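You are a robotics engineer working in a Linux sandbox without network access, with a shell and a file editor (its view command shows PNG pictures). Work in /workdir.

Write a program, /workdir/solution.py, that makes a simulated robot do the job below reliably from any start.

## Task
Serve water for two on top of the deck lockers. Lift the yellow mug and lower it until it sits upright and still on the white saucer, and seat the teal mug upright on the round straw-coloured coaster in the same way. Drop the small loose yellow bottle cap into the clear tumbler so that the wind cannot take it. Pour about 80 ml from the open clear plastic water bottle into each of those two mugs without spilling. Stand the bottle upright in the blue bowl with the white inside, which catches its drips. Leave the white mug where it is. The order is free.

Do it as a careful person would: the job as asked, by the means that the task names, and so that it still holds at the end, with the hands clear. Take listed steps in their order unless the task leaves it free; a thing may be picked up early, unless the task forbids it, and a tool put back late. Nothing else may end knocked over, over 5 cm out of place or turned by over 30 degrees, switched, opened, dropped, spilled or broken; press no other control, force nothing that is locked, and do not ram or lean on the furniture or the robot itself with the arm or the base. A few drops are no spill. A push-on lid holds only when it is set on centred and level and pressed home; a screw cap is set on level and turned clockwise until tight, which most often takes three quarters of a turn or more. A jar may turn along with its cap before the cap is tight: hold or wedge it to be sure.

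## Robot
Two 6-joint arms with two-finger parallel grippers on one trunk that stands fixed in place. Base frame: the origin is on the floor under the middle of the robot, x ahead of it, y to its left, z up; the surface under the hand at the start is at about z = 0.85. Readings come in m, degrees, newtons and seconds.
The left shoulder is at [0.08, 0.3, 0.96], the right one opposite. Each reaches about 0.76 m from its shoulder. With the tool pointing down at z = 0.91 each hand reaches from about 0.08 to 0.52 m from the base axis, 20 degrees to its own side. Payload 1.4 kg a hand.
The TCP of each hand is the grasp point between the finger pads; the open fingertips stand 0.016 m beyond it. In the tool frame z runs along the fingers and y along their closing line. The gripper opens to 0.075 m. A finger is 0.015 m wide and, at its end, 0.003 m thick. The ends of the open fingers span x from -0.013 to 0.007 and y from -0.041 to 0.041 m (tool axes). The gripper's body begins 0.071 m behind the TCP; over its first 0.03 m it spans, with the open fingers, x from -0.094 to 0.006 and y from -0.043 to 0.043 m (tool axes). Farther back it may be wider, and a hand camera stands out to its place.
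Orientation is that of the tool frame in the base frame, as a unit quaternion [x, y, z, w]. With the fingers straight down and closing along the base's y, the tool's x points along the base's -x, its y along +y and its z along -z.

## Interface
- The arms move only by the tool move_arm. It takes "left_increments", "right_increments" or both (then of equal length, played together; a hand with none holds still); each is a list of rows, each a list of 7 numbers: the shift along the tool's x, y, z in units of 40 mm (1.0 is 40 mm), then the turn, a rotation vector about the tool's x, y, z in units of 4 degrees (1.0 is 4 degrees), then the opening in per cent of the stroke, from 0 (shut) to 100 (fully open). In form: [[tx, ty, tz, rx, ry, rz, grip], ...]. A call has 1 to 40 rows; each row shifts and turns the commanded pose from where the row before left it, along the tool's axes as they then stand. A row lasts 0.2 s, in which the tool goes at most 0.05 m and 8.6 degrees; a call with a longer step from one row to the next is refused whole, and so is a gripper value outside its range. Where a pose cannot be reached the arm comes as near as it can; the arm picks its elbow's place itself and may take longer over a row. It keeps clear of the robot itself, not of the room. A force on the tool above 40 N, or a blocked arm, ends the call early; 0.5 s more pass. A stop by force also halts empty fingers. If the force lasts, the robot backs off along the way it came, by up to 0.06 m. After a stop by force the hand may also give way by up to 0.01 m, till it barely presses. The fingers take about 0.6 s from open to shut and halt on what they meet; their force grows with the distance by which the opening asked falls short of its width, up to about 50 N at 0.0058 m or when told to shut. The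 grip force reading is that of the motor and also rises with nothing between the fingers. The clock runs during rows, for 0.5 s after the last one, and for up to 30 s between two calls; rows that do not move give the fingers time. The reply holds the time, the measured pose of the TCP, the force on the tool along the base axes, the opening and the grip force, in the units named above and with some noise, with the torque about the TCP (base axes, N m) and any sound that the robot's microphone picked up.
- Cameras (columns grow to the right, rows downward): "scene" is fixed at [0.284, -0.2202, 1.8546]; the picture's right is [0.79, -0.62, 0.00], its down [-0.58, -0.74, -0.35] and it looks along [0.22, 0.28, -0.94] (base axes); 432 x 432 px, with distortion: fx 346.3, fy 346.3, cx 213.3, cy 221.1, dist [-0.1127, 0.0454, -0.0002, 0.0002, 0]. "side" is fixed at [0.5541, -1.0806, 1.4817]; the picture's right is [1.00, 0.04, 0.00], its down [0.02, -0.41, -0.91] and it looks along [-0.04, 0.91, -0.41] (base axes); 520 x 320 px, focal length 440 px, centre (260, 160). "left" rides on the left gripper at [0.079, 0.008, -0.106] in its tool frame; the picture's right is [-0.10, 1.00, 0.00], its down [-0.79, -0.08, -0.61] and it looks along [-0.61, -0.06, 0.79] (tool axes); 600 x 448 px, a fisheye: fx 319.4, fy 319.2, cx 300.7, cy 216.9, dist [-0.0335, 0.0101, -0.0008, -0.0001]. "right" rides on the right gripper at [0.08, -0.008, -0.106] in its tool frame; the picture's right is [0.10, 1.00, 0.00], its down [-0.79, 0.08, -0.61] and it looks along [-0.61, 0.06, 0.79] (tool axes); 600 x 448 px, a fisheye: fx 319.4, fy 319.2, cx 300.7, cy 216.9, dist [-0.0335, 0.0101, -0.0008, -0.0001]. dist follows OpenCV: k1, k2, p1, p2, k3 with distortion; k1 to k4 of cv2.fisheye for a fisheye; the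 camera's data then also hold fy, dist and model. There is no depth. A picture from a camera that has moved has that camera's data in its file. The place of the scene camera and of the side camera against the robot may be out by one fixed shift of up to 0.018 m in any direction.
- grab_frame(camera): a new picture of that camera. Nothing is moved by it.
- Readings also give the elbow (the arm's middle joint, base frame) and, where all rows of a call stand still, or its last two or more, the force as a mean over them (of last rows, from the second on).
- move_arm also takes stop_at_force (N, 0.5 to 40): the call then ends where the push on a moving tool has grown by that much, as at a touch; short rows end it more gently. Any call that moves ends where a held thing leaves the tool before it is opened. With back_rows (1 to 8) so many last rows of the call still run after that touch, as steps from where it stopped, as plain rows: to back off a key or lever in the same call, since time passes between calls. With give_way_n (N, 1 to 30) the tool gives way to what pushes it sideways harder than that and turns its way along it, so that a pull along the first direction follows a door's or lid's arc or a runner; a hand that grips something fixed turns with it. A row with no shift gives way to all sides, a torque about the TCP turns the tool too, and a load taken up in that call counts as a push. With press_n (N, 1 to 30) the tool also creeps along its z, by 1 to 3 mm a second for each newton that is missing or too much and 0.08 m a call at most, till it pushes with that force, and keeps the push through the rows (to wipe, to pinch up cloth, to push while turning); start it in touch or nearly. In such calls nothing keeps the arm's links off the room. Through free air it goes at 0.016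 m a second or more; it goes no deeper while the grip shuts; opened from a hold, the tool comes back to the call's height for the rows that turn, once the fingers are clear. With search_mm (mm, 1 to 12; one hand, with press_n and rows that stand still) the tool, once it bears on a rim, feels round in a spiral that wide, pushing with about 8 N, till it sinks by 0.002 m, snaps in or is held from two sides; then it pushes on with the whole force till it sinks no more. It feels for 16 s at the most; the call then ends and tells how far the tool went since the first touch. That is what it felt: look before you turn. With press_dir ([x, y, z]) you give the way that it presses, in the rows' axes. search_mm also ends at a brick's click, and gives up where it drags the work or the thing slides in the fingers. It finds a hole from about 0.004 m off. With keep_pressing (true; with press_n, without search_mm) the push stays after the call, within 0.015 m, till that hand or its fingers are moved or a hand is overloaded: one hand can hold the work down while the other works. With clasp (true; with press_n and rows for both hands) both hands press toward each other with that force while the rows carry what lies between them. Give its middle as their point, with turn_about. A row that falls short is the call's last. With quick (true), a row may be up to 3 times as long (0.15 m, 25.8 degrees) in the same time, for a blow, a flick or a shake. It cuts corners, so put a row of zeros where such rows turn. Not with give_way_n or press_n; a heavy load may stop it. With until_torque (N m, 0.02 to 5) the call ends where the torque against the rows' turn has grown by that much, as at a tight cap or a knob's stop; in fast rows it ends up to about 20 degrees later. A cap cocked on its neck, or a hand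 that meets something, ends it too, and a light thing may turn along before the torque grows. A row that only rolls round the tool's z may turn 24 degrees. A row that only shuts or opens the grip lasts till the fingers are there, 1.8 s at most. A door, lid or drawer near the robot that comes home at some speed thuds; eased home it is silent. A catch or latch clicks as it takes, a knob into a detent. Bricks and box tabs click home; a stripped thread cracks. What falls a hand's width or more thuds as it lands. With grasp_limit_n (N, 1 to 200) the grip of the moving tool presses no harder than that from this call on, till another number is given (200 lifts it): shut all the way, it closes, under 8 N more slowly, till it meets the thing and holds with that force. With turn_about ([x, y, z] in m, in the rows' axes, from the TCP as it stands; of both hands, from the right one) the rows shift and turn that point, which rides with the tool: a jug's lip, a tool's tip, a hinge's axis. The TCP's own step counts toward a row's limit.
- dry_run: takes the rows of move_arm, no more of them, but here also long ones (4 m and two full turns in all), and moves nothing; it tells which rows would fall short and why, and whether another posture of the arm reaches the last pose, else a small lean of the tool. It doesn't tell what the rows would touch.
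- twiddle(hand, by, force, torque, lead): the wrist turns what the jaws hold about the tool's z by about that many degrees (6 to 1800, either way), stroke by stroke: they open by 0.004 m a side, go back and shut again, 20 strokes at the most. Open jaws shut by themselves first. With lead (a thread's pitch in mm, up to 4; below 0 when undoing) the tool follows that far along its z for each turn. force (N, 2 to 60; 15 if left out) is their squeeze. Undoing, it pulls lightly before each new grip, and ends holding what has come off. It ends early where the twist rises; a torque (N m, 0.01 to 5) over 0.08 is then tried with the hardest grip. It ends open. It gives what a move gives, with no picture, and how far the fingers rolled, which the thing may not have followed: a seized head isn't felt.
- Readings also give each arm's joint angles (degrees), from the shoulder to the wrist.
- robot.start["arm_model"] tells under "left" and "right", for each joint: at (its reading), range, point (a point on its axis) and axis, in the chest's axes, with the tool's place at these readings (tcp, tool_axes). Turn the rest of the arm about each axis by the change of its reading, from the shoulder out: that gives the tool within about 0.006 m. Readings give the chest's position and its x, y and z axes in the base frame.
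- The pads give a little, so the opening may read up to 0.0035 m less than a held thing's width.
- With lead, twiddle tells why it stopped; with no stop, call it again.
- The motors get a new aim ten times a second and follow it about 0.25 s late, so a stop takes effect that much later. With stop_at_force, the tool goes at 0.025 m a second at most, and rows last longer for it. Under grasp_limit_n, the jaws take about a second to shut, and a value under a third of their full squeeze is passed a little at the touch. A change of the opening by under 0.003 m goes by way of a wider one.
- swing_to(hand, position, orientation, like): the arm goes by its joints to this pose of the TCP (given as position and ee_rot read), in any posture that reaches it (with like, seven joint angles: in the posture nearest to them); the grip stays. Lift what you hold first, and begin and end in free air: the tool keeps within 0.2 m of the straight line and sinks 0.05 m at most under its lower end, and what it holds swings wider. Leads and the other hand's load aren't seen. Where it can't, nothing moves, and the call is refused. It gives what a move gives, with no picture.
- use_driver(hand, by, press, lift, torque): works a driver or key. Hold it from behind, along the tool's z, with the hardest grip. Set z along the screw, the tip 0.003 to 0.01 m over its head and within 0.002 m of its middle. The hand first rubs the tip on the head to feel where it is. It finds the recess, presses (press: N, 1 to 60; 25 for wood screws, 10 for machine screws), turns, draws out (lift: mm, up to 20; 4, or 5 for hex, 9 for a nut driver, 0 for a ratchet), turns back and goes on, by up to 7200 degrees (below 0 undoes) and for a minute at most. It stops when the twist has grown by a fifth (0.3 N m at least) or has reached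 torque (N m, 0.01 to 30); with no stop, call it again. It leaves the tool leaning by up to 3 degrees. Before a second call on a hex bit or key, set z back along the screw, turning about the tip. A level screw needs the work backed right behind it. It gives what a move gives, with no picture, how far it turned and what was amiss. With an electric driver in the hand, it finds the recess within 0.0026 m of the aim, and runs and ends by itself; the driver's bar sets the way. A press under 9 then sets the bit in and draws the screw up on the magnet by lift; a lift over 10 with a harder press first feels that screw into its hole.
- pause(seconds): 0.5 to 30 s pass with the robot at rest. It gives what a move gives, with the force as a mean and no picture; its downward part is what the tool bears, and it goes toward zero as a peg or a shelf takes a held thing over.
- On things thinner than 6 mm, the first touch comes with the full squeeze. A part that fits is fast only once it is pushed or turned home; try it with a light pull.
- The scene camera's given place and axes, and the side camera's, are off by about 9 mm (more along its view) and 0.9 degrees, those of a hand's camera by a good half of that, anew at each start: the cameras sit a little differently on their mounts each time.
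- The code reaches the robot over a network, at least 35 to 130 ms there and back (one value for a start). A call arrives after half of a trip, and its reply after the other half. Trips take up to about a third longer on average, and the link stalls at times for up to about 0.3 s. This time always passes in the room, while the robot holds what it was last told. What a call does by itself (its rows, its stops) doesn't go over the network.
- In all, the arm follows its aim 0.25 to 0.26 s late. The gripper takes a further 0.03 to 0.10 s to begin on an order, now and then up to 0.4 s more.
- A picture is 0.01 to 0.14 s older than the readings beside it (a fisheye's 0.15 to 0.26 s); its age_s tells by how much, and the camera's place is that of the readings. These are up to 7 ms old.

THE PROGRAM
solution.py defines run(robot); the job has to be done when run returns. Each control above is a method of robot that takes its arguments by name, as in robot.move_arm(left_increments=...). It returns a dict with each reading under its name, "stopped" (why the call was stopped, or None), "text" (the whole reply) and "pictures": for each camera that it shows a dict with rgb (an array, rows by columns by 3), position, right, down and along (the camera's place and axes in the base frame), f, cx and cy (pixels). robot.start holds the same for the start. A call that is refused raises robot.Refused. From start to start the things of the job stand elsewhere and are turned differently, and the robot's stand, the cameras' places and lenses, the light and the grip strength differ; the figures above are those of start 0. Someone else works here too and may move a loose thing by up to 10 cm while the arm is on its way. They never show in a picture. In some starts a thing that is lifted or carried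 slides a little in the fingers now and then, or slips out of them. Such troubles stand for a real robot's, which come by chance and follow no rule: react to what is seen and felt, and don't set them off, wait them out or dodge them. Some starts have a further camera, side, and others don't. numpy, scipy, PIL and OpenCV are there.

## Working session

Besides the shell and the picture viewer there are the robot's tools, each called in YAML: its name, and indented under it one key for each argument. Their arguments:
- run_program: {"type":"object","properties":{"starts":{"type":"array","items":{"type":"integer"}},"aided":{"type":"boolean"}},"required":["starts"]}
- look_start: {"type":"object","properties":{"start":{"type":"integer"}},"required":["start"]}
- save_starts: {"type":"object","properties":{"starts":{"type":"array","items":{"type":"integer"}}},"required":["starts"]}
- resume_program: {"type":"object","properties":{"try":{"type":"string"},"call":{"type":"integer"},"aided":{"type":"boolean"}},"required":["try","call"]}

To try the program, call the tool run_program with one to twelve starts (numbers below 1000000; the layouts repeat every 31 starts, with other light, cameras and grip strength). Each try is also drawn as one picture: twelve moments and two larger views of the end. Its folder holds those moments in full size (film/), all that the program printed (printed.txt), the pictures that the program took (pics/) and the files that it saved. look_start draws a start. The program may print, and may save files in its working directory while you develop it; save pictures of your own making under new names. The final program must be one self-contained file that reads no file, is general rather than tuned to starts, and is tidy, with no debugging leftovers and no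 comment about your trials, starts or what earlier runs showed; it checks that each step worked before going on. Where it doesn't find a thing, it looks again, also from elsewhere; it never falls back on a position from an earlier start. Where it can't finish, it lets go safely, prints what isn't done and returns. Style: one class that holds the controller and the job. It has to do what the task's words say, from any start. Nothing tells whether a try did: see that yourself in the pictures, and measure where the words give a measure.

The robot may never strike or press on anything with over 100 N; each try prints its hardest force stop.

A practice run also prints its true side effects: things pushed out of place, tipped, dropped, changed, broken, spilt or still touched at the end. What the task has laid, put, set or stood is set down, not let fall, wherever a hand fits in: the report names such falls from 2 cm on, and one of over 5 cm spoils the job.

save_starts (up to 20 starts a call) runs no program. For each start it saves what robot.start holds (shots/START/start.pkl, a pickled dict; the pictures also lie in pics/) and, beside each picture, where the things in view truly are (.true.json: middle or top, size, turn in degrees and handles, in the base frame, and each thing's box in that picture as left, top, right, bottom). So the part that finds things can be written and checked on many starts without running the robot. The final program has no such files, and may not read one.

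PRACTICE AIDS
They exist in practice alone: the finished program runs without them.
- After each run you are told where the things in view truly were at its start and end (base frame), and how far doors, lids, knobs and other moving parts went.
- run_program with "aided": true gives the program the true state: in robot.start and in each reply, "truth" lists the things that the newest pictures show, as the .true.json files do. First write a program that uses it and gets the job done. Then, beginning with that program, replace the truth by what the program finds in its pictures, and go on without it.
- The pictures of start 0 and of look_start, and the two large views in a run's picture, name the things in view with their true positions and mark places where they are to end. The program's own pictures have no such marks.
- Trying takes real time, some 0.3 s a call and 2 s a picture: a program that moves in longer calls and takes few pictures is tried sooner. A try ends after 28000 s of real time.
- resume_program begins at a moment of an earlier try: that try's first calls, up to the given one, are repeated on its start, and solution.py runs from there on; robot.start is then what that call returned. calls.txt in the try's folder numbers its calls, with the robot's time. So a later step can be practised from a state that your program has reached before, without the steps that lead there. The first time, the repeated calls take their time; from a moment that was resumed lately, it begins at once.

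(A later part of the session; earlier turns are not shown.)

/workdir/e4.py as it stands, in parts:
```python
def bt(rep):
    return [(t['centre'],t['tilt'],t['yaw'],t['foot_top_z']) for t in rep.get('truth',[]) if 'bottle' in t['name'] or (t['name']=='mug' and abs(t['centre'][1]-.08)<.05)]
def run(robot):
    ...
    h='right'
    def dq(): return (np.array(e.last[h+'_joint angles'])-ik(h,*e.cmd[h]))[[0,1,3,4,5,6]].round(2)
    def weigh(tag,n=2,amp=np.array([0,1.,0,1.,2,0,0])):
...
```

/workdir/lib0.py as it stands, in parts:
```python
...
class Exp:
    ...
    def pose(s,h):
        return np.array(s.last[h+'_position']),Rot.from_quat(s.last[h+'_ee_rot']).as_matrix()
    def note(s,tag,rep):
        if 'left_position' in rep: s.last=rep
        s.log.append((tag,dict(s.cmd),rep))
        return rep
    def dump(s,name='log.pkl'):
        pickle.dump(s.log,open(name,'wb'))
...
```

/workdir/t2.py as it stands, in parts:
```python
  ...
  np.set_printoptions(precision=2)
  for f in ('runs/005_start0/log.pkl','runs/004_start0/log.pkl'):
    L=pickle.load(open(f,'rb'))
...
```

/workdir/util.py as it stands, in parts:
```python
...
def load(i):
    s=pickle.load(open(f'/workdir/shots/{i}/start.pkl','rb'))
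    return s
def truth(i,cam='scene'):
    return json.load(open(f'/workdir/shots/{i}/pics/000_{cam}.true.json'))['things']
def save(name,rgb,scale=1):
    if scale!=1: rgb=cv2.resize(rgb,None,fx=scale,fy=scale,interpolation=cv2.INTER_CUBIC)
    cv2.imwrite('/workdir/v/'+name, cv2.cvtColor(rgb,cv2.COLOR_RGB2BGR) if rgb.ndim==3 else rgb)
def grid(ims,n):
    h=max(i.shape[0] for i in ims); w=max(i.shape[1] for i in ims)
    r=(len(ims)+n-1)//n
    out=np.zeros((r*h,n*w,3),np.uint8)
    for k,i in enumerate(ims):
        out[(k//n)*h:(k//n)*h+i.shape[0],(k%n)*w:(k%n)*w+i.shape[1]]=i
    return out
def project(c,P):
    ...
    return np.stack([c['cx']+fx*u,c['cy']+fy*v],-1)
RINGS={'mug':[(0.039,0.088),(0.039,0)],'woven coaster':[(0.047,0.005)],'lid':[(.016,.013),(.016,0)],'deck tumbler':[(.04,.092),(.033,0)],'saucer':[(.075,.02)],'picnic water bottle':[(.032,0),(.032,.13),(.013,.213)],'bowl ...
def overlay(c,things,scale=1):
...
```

View /workdir/v/a.png

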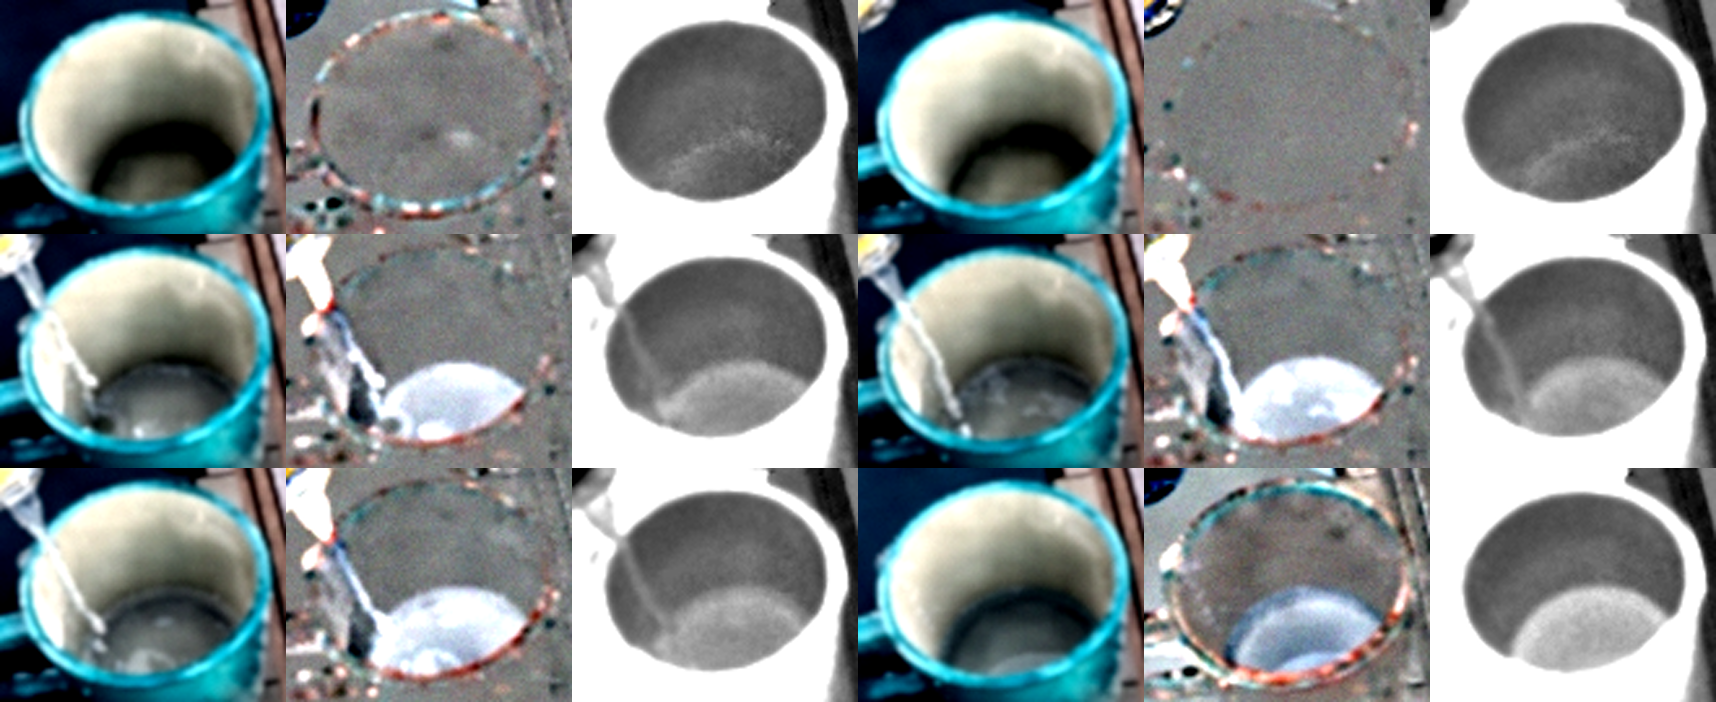

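```bash
cd /workdir; cat >> util.py <<'EOF'
def virt(c,target,half,n=400):
    """upright pinhole crop around a world point"""
    d=np.array(target)-c['position'];D=np.linalg.norm(d);d/=D
    r=np.cross(d,[0,0,1]);r/=np.linalg.norm(r);dn=np.cross(d,r)
    g=np.linspace(-half,half,n);X,Y=np.meshgrid(g,g)
    uv=project(c,np.array(target)+X[...,None]*r+Y[...,None]*dn).astype(np.float32)
    return cv2.remap(c['rgb'],uv[...,0],uv[...,1],cv2.INTER_CUBIC)
def pics(run,cam=None):
    L=pickle.load(open(f'/workdir/runs/{run}/log.pkl','rb'))
    return [dict(p,name=c,tag=t) for t,cm,r in L[1:] for c,p in r.get('pictures',{}).items() if cam in (None,c)]
EOF
python3 -c "
from util import *
Lp=pics('004_start0','left');R=pics('004_start0','right');R6=pics('006_start0','right')
a=[virt(R[9],[.508,-.164,.956],.13),virt(R6[0],[.508,-.164,.98],.12),virt(R[9],[.669,-.211,.88],.1),virt(R[4],[.669,-.211,.88],.1),
virt(R6[0],[.719,-.336,.894],.08),virt(R[4],[.719,-.336,.894],.08),virt(Lp[9],[.444,.228,.896],.08),virt(Lp[1],[.444,.228,.896],.08),
virt(Lp[9],[.45,.354,.856],.05),virt(Lp[1],[.555,.338,.894],.09),virt(Lp[4],[.555,.338,.894],.09),virt(R[5],[.692,.228,.86],.11)]
save('a.png',grid(a,4))
"
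```

```text
(no output)
```

View /workdir/v/a.png

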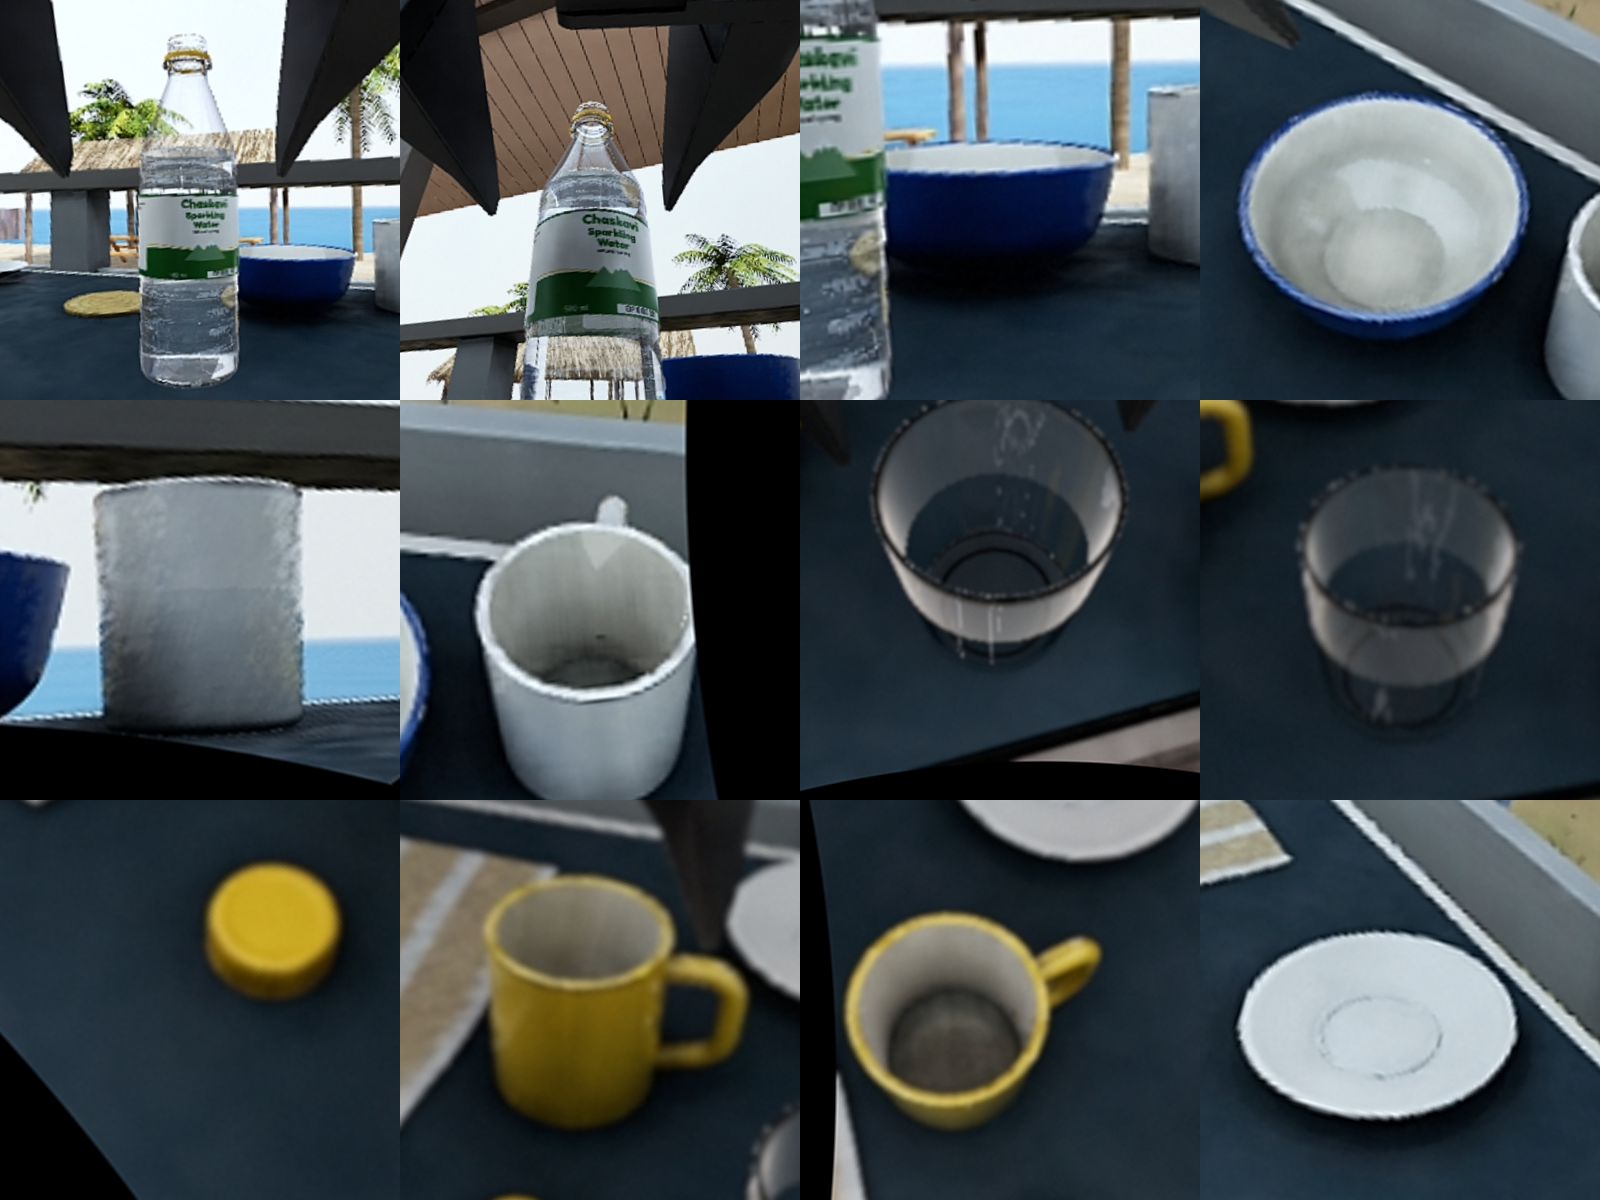

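```bash
cd /workdir; cat > fit0.py <<'EOF'
import numpy as np, cv2
from scipy.spatial.transform import Rotation as Rot
TOP=0.85
CH={'yellow':[.5,.5,-1],'teal':[-.6,1,-.4],'white':[.6,.4,0],'blue':[-.5,-.5,1],'green':[-.5,1,-.5]}
def mug(c): return [('far',.039,.086,c,1),('side',.038,(.008,.08),c,1),('near',.0375,.003,c,1),('hole',.0345,.087,c,-1)]
SH={'yellow':mug('yellow'),'teal':mug('teal'),
 'white':mug('white')[:3],
 'saucer':[('ring',.0745,.019,'white',1)],'coaster':[('ring',.047,.003,'yellow',1)],
 'bowl':[('hole',.064,.058,'white',1)],
 'cap':[('far',.016,.012,'yellow',1),('near',.016,.001,'yellow',1)],
 'tumbler':[('far',.039,.09,'white',1),('side',.038,(.06,.088),'white',1),('near',.037,.057,'white',1)],
 'bottle':[('side',.032,(.01,.135),'white',1),('face',.032,.06,'green',1)]}
def mkview(p,pivot=None):
    v=dict(p);v['R']=np.array([p['right'],p['down'],p['along']]);u,_,w=np.linalg.svd(v['R']);v['R']=u@w;v['p']=np.array(p['position'],float)
    v['pivot']=v['p'].copy() if pivot is None else np.array(pivot)
    v['img']=p['rgb'].astype(np.float32);v['maps']={k:cv2.GaussianBlur(v['img']@np.float32(w),(0,0),.7) for k,w in CH.items()}
    v['d']=np.zeros(6);v['R0'],v['p0']=v['R'].copy(),v['p'].copy()
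    return v
def setd(v,d):
    v['d']=d;Q=Rot.from_rotvec(d[3:]).as_matrix();v['R']=v['R0']@Q.T;v['p']=v['pivot']+Q@(v['p0']-v['pivot'])+d[:3]
def proj(c,P):
    Q=(P-c['p'])@c['R'].T;x,y,z=Q[...,0],Q[...,1],Q[...,2]
    if c.get('model')=='fisheye':
        r=np.hypot(x,y)+1e-12;t=np.arctan2(r,z);k=c['dist'];t2=t*t
        s=t*(1+t2*(k[0]+t2*(k[1]+t2*(k[2]+t2*k[3]))))/r;u,v=x*s,y*s
    else:
        u,v=x/z,y/z
        if 'dist' in c:
            k1,k2,p1,p2,k3=c['dist'];r2=u*u+v*v;s=1+r2*(k1+r2*(k2+r2*k3))
            u,v=u*s+2*p1*u*v+p2*(r2+2*u*u),v*s+p1*(r2+2*v*v)+2*p2*u*v
    return np.stack([c['cx']+c['f']*u,c['cy']+c.get('fy',c['f'])*v],-1)
def samp(m,uv):
    s=uv.shape[:-1];uv=uv.reshape(-1,2).astype(np.float32);n=len(uv);k=-n%1000
    uv=np.r_[uv,np.zeros((k,2),np.float32)].reshape(-1,1000,2)
    return cv2.remap(m,uv,None,cv2.INTER_LINEAR,borderValue=np.nan).ravel()[:n].reshape(s)
def contour(name,c,eye):
    d=eye-c;D=np.hypot(*d[:2]);a0=np.arctan2(d[1],d[0]);out=[]
    for fi,(kind,r,z,ch,sg) in enumerate(SH[name]):
        t=np.arccos(min(1,r/D))
        if kind=='side':
            if t<.3: continue
            zz=np.tile(np.linspace(*z,8),2);a=a0+np.repeat([t,-t],8);T=np.tile([0,0,1.],(16,1))
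        else:
            a=np.linspace(-np.pi,np.pi,36,endpoint=False);above=d[2]>z;near=np.abs(a)<t
            keep={'ring':np.full(36,above),'hole':np.full(36,d[2]-z>.2*D),'far':near!=above,'near':near==above,'face':np.abs(a)<t-.2}[kind]
            a=a0+a[keep];zz=np.full(len(a),z);T=np.c_[-np.sin(a),np.cos(a),0*a]
        o=np.c_[np.cos(a),np.sin(a),0*a];P=o*r+np.outer(zz,[0,0,1])
        N=np.cross(T,P-d);N/=np.linalg.norm(N,axis=1)[:,None]
        ref=np.tile([0,0,-1.],(len(a),1)) if kind in('face',) or (kind=='near' and above) else np.tile([0,0,1.],(len(a),1)) if kind=='far' and not above else o
        N*=np.sign((N*ref).sum(1))[:,None]
        if len(a): out.append((fi,P,N,ch,sg))
    return out
def edges(v,name,c,w,mask=None):
    rows=[]
    for fi,P,N,ch,sg in contour(name,c,v['p']):
        P=P+c;u=proj(v,P);J=np.stack([(proj(v,P+e*1e-4)-u)/1e-4 for e in np.eye(3)],-1)
        T=np.cross(N,P-v['p']);t=np.einsum('nij,nj->ni',J,T);n=np.c_[-t[:,1],t[:,0]];n/=np.linalg.norm(n,axis=1)[:,None]
        n*=np.sign((n*np.einsum('nij,nj->ni',J,N)).sum(1))[:,None]
        s=np.arange(-w-1.5,w+1.6,.5);pr=samp(v['maps'][ch],u[:,None]+s[:,None]*n[:,None])
        g=sg*(pr[:,:-4]-pr[:,4:]);s=s[2:-2];good=np.isfinite(g).all(1)&(((P-v['p'])@v['R'][2])>0.03);g=np.nan_to_num(g)
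        if mask is not None: good&=samp(mask,u)>.5
        pk=(g[:,1:-1]>=g[:,:-2])&(g[:,1:-1]>=g[:,2:])
        k=np.argmax(np.where(pk,g[:,1:-1],0)*np.exp(-.5*(s[1:-1]/w)**2),1)+1;i=np.arange(len(k))
        a,b,c2=g[i,k-1],g[i,k],g[i,k+1];off=s[k]+.25*(a-c2)/np.minimum(a-2*b+c2,-1e-6)
        good&=(b>4)&pk[i,k-1]
        G=np.einsum('ni,nij->nj',n,J)
        rows.append((fi,P[good],G[good],off[good],u[good]+off[good,None]*n[good],(G*N).sum(1)[good]))
    return rows
def score(v,name,c,shifts,delta=.003,mask=None):
    tot=0;n=0
    for fi,P,N,ch,sg in contour(name,c,v['p']):
        Q=c+P+shifts[:,None];m=v['maps'][ch];u=proj(v,Q-delta*N)
        d=np.nan_to_num(np.tanh(sg*(samp(m,u)-samp(m,proj(v,Q+delta*N)))/30))
        if mask is not None: d=d*np.nan_to_num(samp(mask,u))
        tot=tot+d.sum(1);n+=len(P)
    return tot,n
def named(T):
    o={}
    ms=sorted([t for t in T if t['name']=='mug'],key=lambda t:-t['centre'][1])
    for t in T:
        n={'woven coaster':'coaster','lid':'cap','deck tumbler':'tumbler','saucer':'saucer','picnic water bottle':'bottle','bowl':'bowl'}.get(t['name'])
        c=np.array([*t['centre'][:2],t['foot_top_z'][0]]) if 'foot_top_z' in t else None
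        if t['name']=='mug':
            n=['yellow','teal','white'][ms.index(t)];c[:2]-=.0195*np.array([np.cos(np.radians(t['yaw'])),np.sin(np.radians(t['yaw']))])
        if n:o[n]=c
    return o
def gmask(shape):
    m=np.ones(shape[:2],np.float32)
    cv2.fillPoly(m,[np.array([[215,175],[240,180],[235,335],[375,325],[370,170],[410,185],[525,320],[520,448],[100,448],[95,320]])],0)
    return m
def solvecam(v,W,mask,sig,coarse=True):
    if coarse:
        best=(-1e9,None)
        for rz in (-.04,0,.04):
          for a in np.arange(-.1,.101,.0125):
            for b in np.arange(-.1,.101,.0125):
                d=np.zeros(6);w=v['R0'].T@[a,b,rz];d[3:]=w;d[:3]=-np.cross(w,v['p0']-v['pivot'])*0;setd(v,d)
                s=sum(np.sum(score(v,n,c,np.zeros((1,3)),.004,mask)[0]) for n,c in W.items() if n in('saucer','coaster','yellow','teal','cap','bowl'))
                if s>best[0]:best=(s,d)
        setd(v,best[1])
    for w in (8,6,4,3,2,2):
        A=[];b=[]
        for n,c in W.items():
            for fi,P,G,off,u,gn in edges(v,n,c,w,mask):
                A.append(np.c_[-G,-np.cross(P-v['pivot'],G)]);b.append(off)
        A=np.vstack(A);b=np.concatenate(b);x=np.zeros(6)
        for it in range(5):
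            wt=1/(1+((b-A@x)/(w/3))**2)
            x=np.linalg.solve(A.T@(A*wt[:,None])+np.diag(1/sig**2),A.T@(b*wt)-v['d']/sig**2)
        setd(v,v['d']+x)
    return np.sqrt(np.diag(np.linalg.inv(A.T@(A*wt[:,None])+np.diag(1/sig**2)))),np.median(np.abs(b-A@x)),len(b)
EOF
cat > t3.py <<'EOF'
from fit0 import *
from util import *
import pickle
np.set_printoptions(precision=1,suppress=True,linewidth=200)
L=pickle.load(open('runs/004_start0/log.pkl','rb'));W=named(truth(0));last=L[0][2];ims=[];res={};out=[]
for t,cm,r in L[1:]:
    if 'left_position' in r: last=r
    for c,p in r.get('pictures',{}).items():
        hand=c in('left','right')
        v=mkview(p,last[c+'_position'] if hand else None);mask=gmask(p['rgb'].shape) if hand else None
        sd,med,n=solvecam(v,W,mask,np.array([.02]*3+[.06]*3))
        print(c,np.array(last[c+'_joint angles']) if hand else '',v['d'][:3]*1000,np.degrees(v['d'][3:]),'sd',sd[:3]*1000,'%.2f'%med,n)
        out.append((c,last.get(c+'_joint angles'),v['p'],v['R'],sd,v['d'],last.get(c+'_position'),last.get(c+'_ee_rot')))
        im=p['rgb'].copy()
        for nme,cc in W.items():
            for fi,P,G,off,u,gn in edges(v,nme,cc,3,mask):
                if hand: res.setdefault((nme,fi),[]).extend(off/gn*1000)
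                for q in proj(v,P): cv2.circle(im,tuple(np.round(q).astype(int)),1,(255,0,0),-1)
        if hand: ims.append(im)
for k,x in res.items(): print(k,SH[k[0]][k[1]],len(x),'%.2f %.2f'%(np.median(x),np.std(x)))
pickle.dump(out,open('v/cams0.pkl','wb'))
save('a.png',grid([ims[i] for i in (1,4,6,9,13,14,16,18,21)],3))
EOF
time python3 t3.py
```

```text
left [-29.8  -7.2   0.   83.7  83.8  90.2   0.1] [-3.   3.2  5.7] [-0.7 -2.8  2.2] sd [0.8 1.  0.9] 0.44 211
right [-29.6  -6.7   0.   83.2  84.1  90.4   0.3] [ -8.4 -11.3 -12.9] [ 0.1 -2.5 -1.3] sd [1.3 3.9 3.5] 0.35 92
scene  [ 7.2 -5.8  8.3] [ 1.3  1.7 -1.2] sd [4.6 3.1 2.1] 0.42 437
side  [-14.3   6.5 -18.2] [-0.1 -0.3 -0.2] sd [2.2 1.5 2.7] 0.44 406
left [ 9.9  3.4  0.  72.6 84.1 89.5 -0.5] [-5.6  5.7  4.4] [-2.1 -1.9  2.8] sd [0.4 0.4 0.4] 0.53 360
left [35.2 12.   0.  58.4 84.3 89.8 -0.2] [-5.9  3.5  4. ] [-2.7 -0.6  1.9] sd [0.4 0.4 0.5] 0.54 289
left [20.3 36.1  0.  27.5 74.7 90.2  0.2] [-9.4  1.3  4.2] [-2.8 -0.8  1.3] sd [1.3 1.  0.7] 0.38 129
scene  [ 1.7 -2.   5.6] [ 1.1  1.4 -1.2] sd [4.7 3.3 2.1] 0.41 356
side  [-14.3   6.7 -17.9] [-0.1 -0.3 -0.2] sd [2.2 1.6 2.7] 0.43 405
left [  7.1  18.1   0.   59.2  73.1  93.  -93.9] [-2.4  3.6  5.5] [-3.1 -1.7  2.7] sd [0.7 0.5 0.6] 0.63 230
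left [ 36.   35.2   0.   31.8  82.9  92.8 -94.6] [-6.4 -0.6  4.2] [-1.6 -1.4  2.4] sd [0.8 0.6 0.5] 0.56 230
left [24.1 35.5  0.  31.6 82.9 87.3 94.5] [-13.2   0.4  -0.8] [-2.8 -2.9  1.7] sd [0.6 0.6 0.6] 0.44 171
left [14.9 41.2  0.  33.8 57.2 86.6 96.4] [-10.5  -0.5  10.4] [-3.  -1.4  1.2] sd [1.4 1.1 0.9] 0.45 101
scene  [ 5.7 -7.2  7.5] [ 1.4  1.6 -1.1] sd [4.8 3.4 2.1] 0.42 391
side  [-14.1   6.4 -18. ] [-0.1 -0.3 -0.2] sd [2.2 1.6 2.7] 0.47 405
left [ 5.2 54.5  0.  22.5 71.  89.7  0.4] [-6.3  4.6  2.1] [-3.1 -2.2  1.3] sd [0.4 0.3 0.3] 0.46 121
left [ 9.7 31.5  0.  59.8 79.1 89.8  0.1] [-10.5   5.4 -11.8] [-0.9  1.7  2.9] sd [0.2 0.2 0.2] 0.63 290
left [30.  31.1  0.  58.9 79.9 89.9  0. ] [-2.9  2.3  0.5] [-1.6 -1.6  2.9] sd [0.2 0.3 0.3] 0.60 206
left [-29.9  -6.9   0.   82.6  84.2  90.4   0.4] [-1.7  4.8  6.4] [-0.7 -3.3  2.1] sd [0.8 1.  1. ] 0.46 206
right [ 9.9  3.4  0.  72.4 84.2 89.7 -0.3] [-1.9 -6.  -4.9] [ 0.2 -2.2 -1.4] sd [0.6 0.5 0.6] 0.47 345
right [34.8 12.3  0.  57.9 84.5 89.6 -0.3] [-0.8 -2.8 -5.8] [ 0.3 -1.7 -1.4] sd [0.5 0.5 0.5] 0.45 328
right [20.2 37.   0.  27.  75.5 90.3  0.2] [-1.7 -2.1 -4.1] [ 0.6 -1.7 -1.1] sd [0.7 0.5 0.4] 0.42 228
scene  [ 1.3 -1.   7.3] [ 1.1  1.4 -1.3] sd [5.1 3.4 2.1] 0.48 383
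side  [-14.3   7.  -17.8] [-0.1 -0.3 -0.2] sd [2.2 1.6 2.7] 0.41 387
right [  7.2  18.4   0.   59.   73.2  93.1 -93.7] [6.6 2.  2.5] [ 0.7 -1.4 -1.1] sd [1.2 0.6 1.2] 0.28 142
right [ 35.9  34.4   0.   33.4  81.8  92.8 -94.7] [3.1 6.3 1.3] [ 0.8 -1.5 -1.4] sd [0.7 0.5 0.6] 0.36 202
right [24.3 35.2  0.  33.  82.1 87.4 94.6] [-6.6  4.6 -5.1] [-0.2 -1.4 -0.8] sd [1.3 1.1 1.1] 0.25 126
right [14.9 41.   0.  34.3 56.4 86.5 96.2] [-6.3 19.5  1.5] [-2.8 -0.9 -0.7] sd [1.9 2.5 1. ] 0.31 71
scene  [ 4.8 -5.8  7.9] [ 1.3  1.6 -1.2] sd [4.8 3.2 2.1] 0.41 408
side  [-13.6   6.8 -18.3] [-0.1 -0.3 -0.1] sd [2.3 1.6 2.7] 0.40 378
right [-29.7  -6.9   0.   82.4  84.1  90.1   0.6] [ -8.1 -10.8 -11.5] [ 0.1 -2.7 -1.3] sd [1.3 3.8 3. ] 0.33 98
right [ 16.9 -21.9   0.  142.2  -0.1  90.    0.1] [ 1.5 -5.4 -3.1] [ 1.1 -1.3 -1. ] sd [0.6 0.4 0.3] 0.72 199
right [ 16.9 -10.4   0.  152.7 -42.3  90.    0.3] [-5.1  2.3  0.1] [ 0.9 -1.9 -2.3] sd [0.6 0.4 0.2] 0.54 123
side  [-13.3   7.6 -19.2] [-0.  -0.2 -0.2] sd [2.3 1.6 2.8] 0.45 384
('teal', 0) ('far', 0.039, 0.086, 'teal', 1) 193 1.40 1.15
('teal', 1) ('side', 0.038, (0.008, 0.08), 'teal', 1) 133 0.14 1.46
('teal', 2) ('near', 0.0375, 0.003, 'teal', 1) 121 -0.27 1.01
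('teal', 3) ('hole', 0.0345, 0.087, 'teal', -1) 299 0.40 0.67
('coaster', 0) ('ring', 0.047, 0.003, 'yellow', 1) 602 0.32 0.89
('cap', 0) ('far', 0.016, 0.012, 'yellow', 1) 188 -0.26 1.37
('cap', 1) ('near', 0.016, 0.001, 'yellow', 1) 149 -0.32 1.03
('tumbler', 0) ('far', 0.039, 0.09, 'white', 1) 215 -0.57 1.30
('tumbler', 1) ('side', 0.038, (0.06, 0.088), 'white', 1) 187 0.65 1.39
('tumbler', 2) ('near', 0.037, 0.057, 'white', 1) 108 2.47 1.85
('yellow', 0) ('far', 0.039, 0.086, 'yellow', 1) 169 2.45 1.96
('yellow', 1) ('side', 0.038, (0.008, 0.08), 'yellow', 1) 138 0.34 1.70
('yellow', 2) ('near', 0.0375, 0.003, 'yellow', 1) 167 -0.19 1.34
('yellow', 3) ('hole', 0.0345, 0.087, 'yellow', -1) 281 -0.19 0.73
('saucer', 0) ('ring', 0.0745, 0.019, 'white', 1) 561 0.64 1.18
('bottle', 0) ('side', 0.032, (0.01, 0.135), 'white', 1) 178 0.20 1.02
('bottle', 1) ('face', 0.032, 0.06, 'green', 1) 162 -0.35 1.31
('bowl', 0) ('hole', 0.064, 0.058, 'white', 1) 462 0.31 1.91
('white', 0) ('far', 0.039, 0.086, 'white', 1) 180 1.38 1.56
('white', 1) ('side', 0.038, (0.008, 0.08), 'white', 1) 153 0.35 2.23
('white', 2) ('near', 0.0375, 0.003, 'white', 1) 159 -0.07 2.30
real	3m46.577s
user	3m46.064s
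sys	0m0.292s
```

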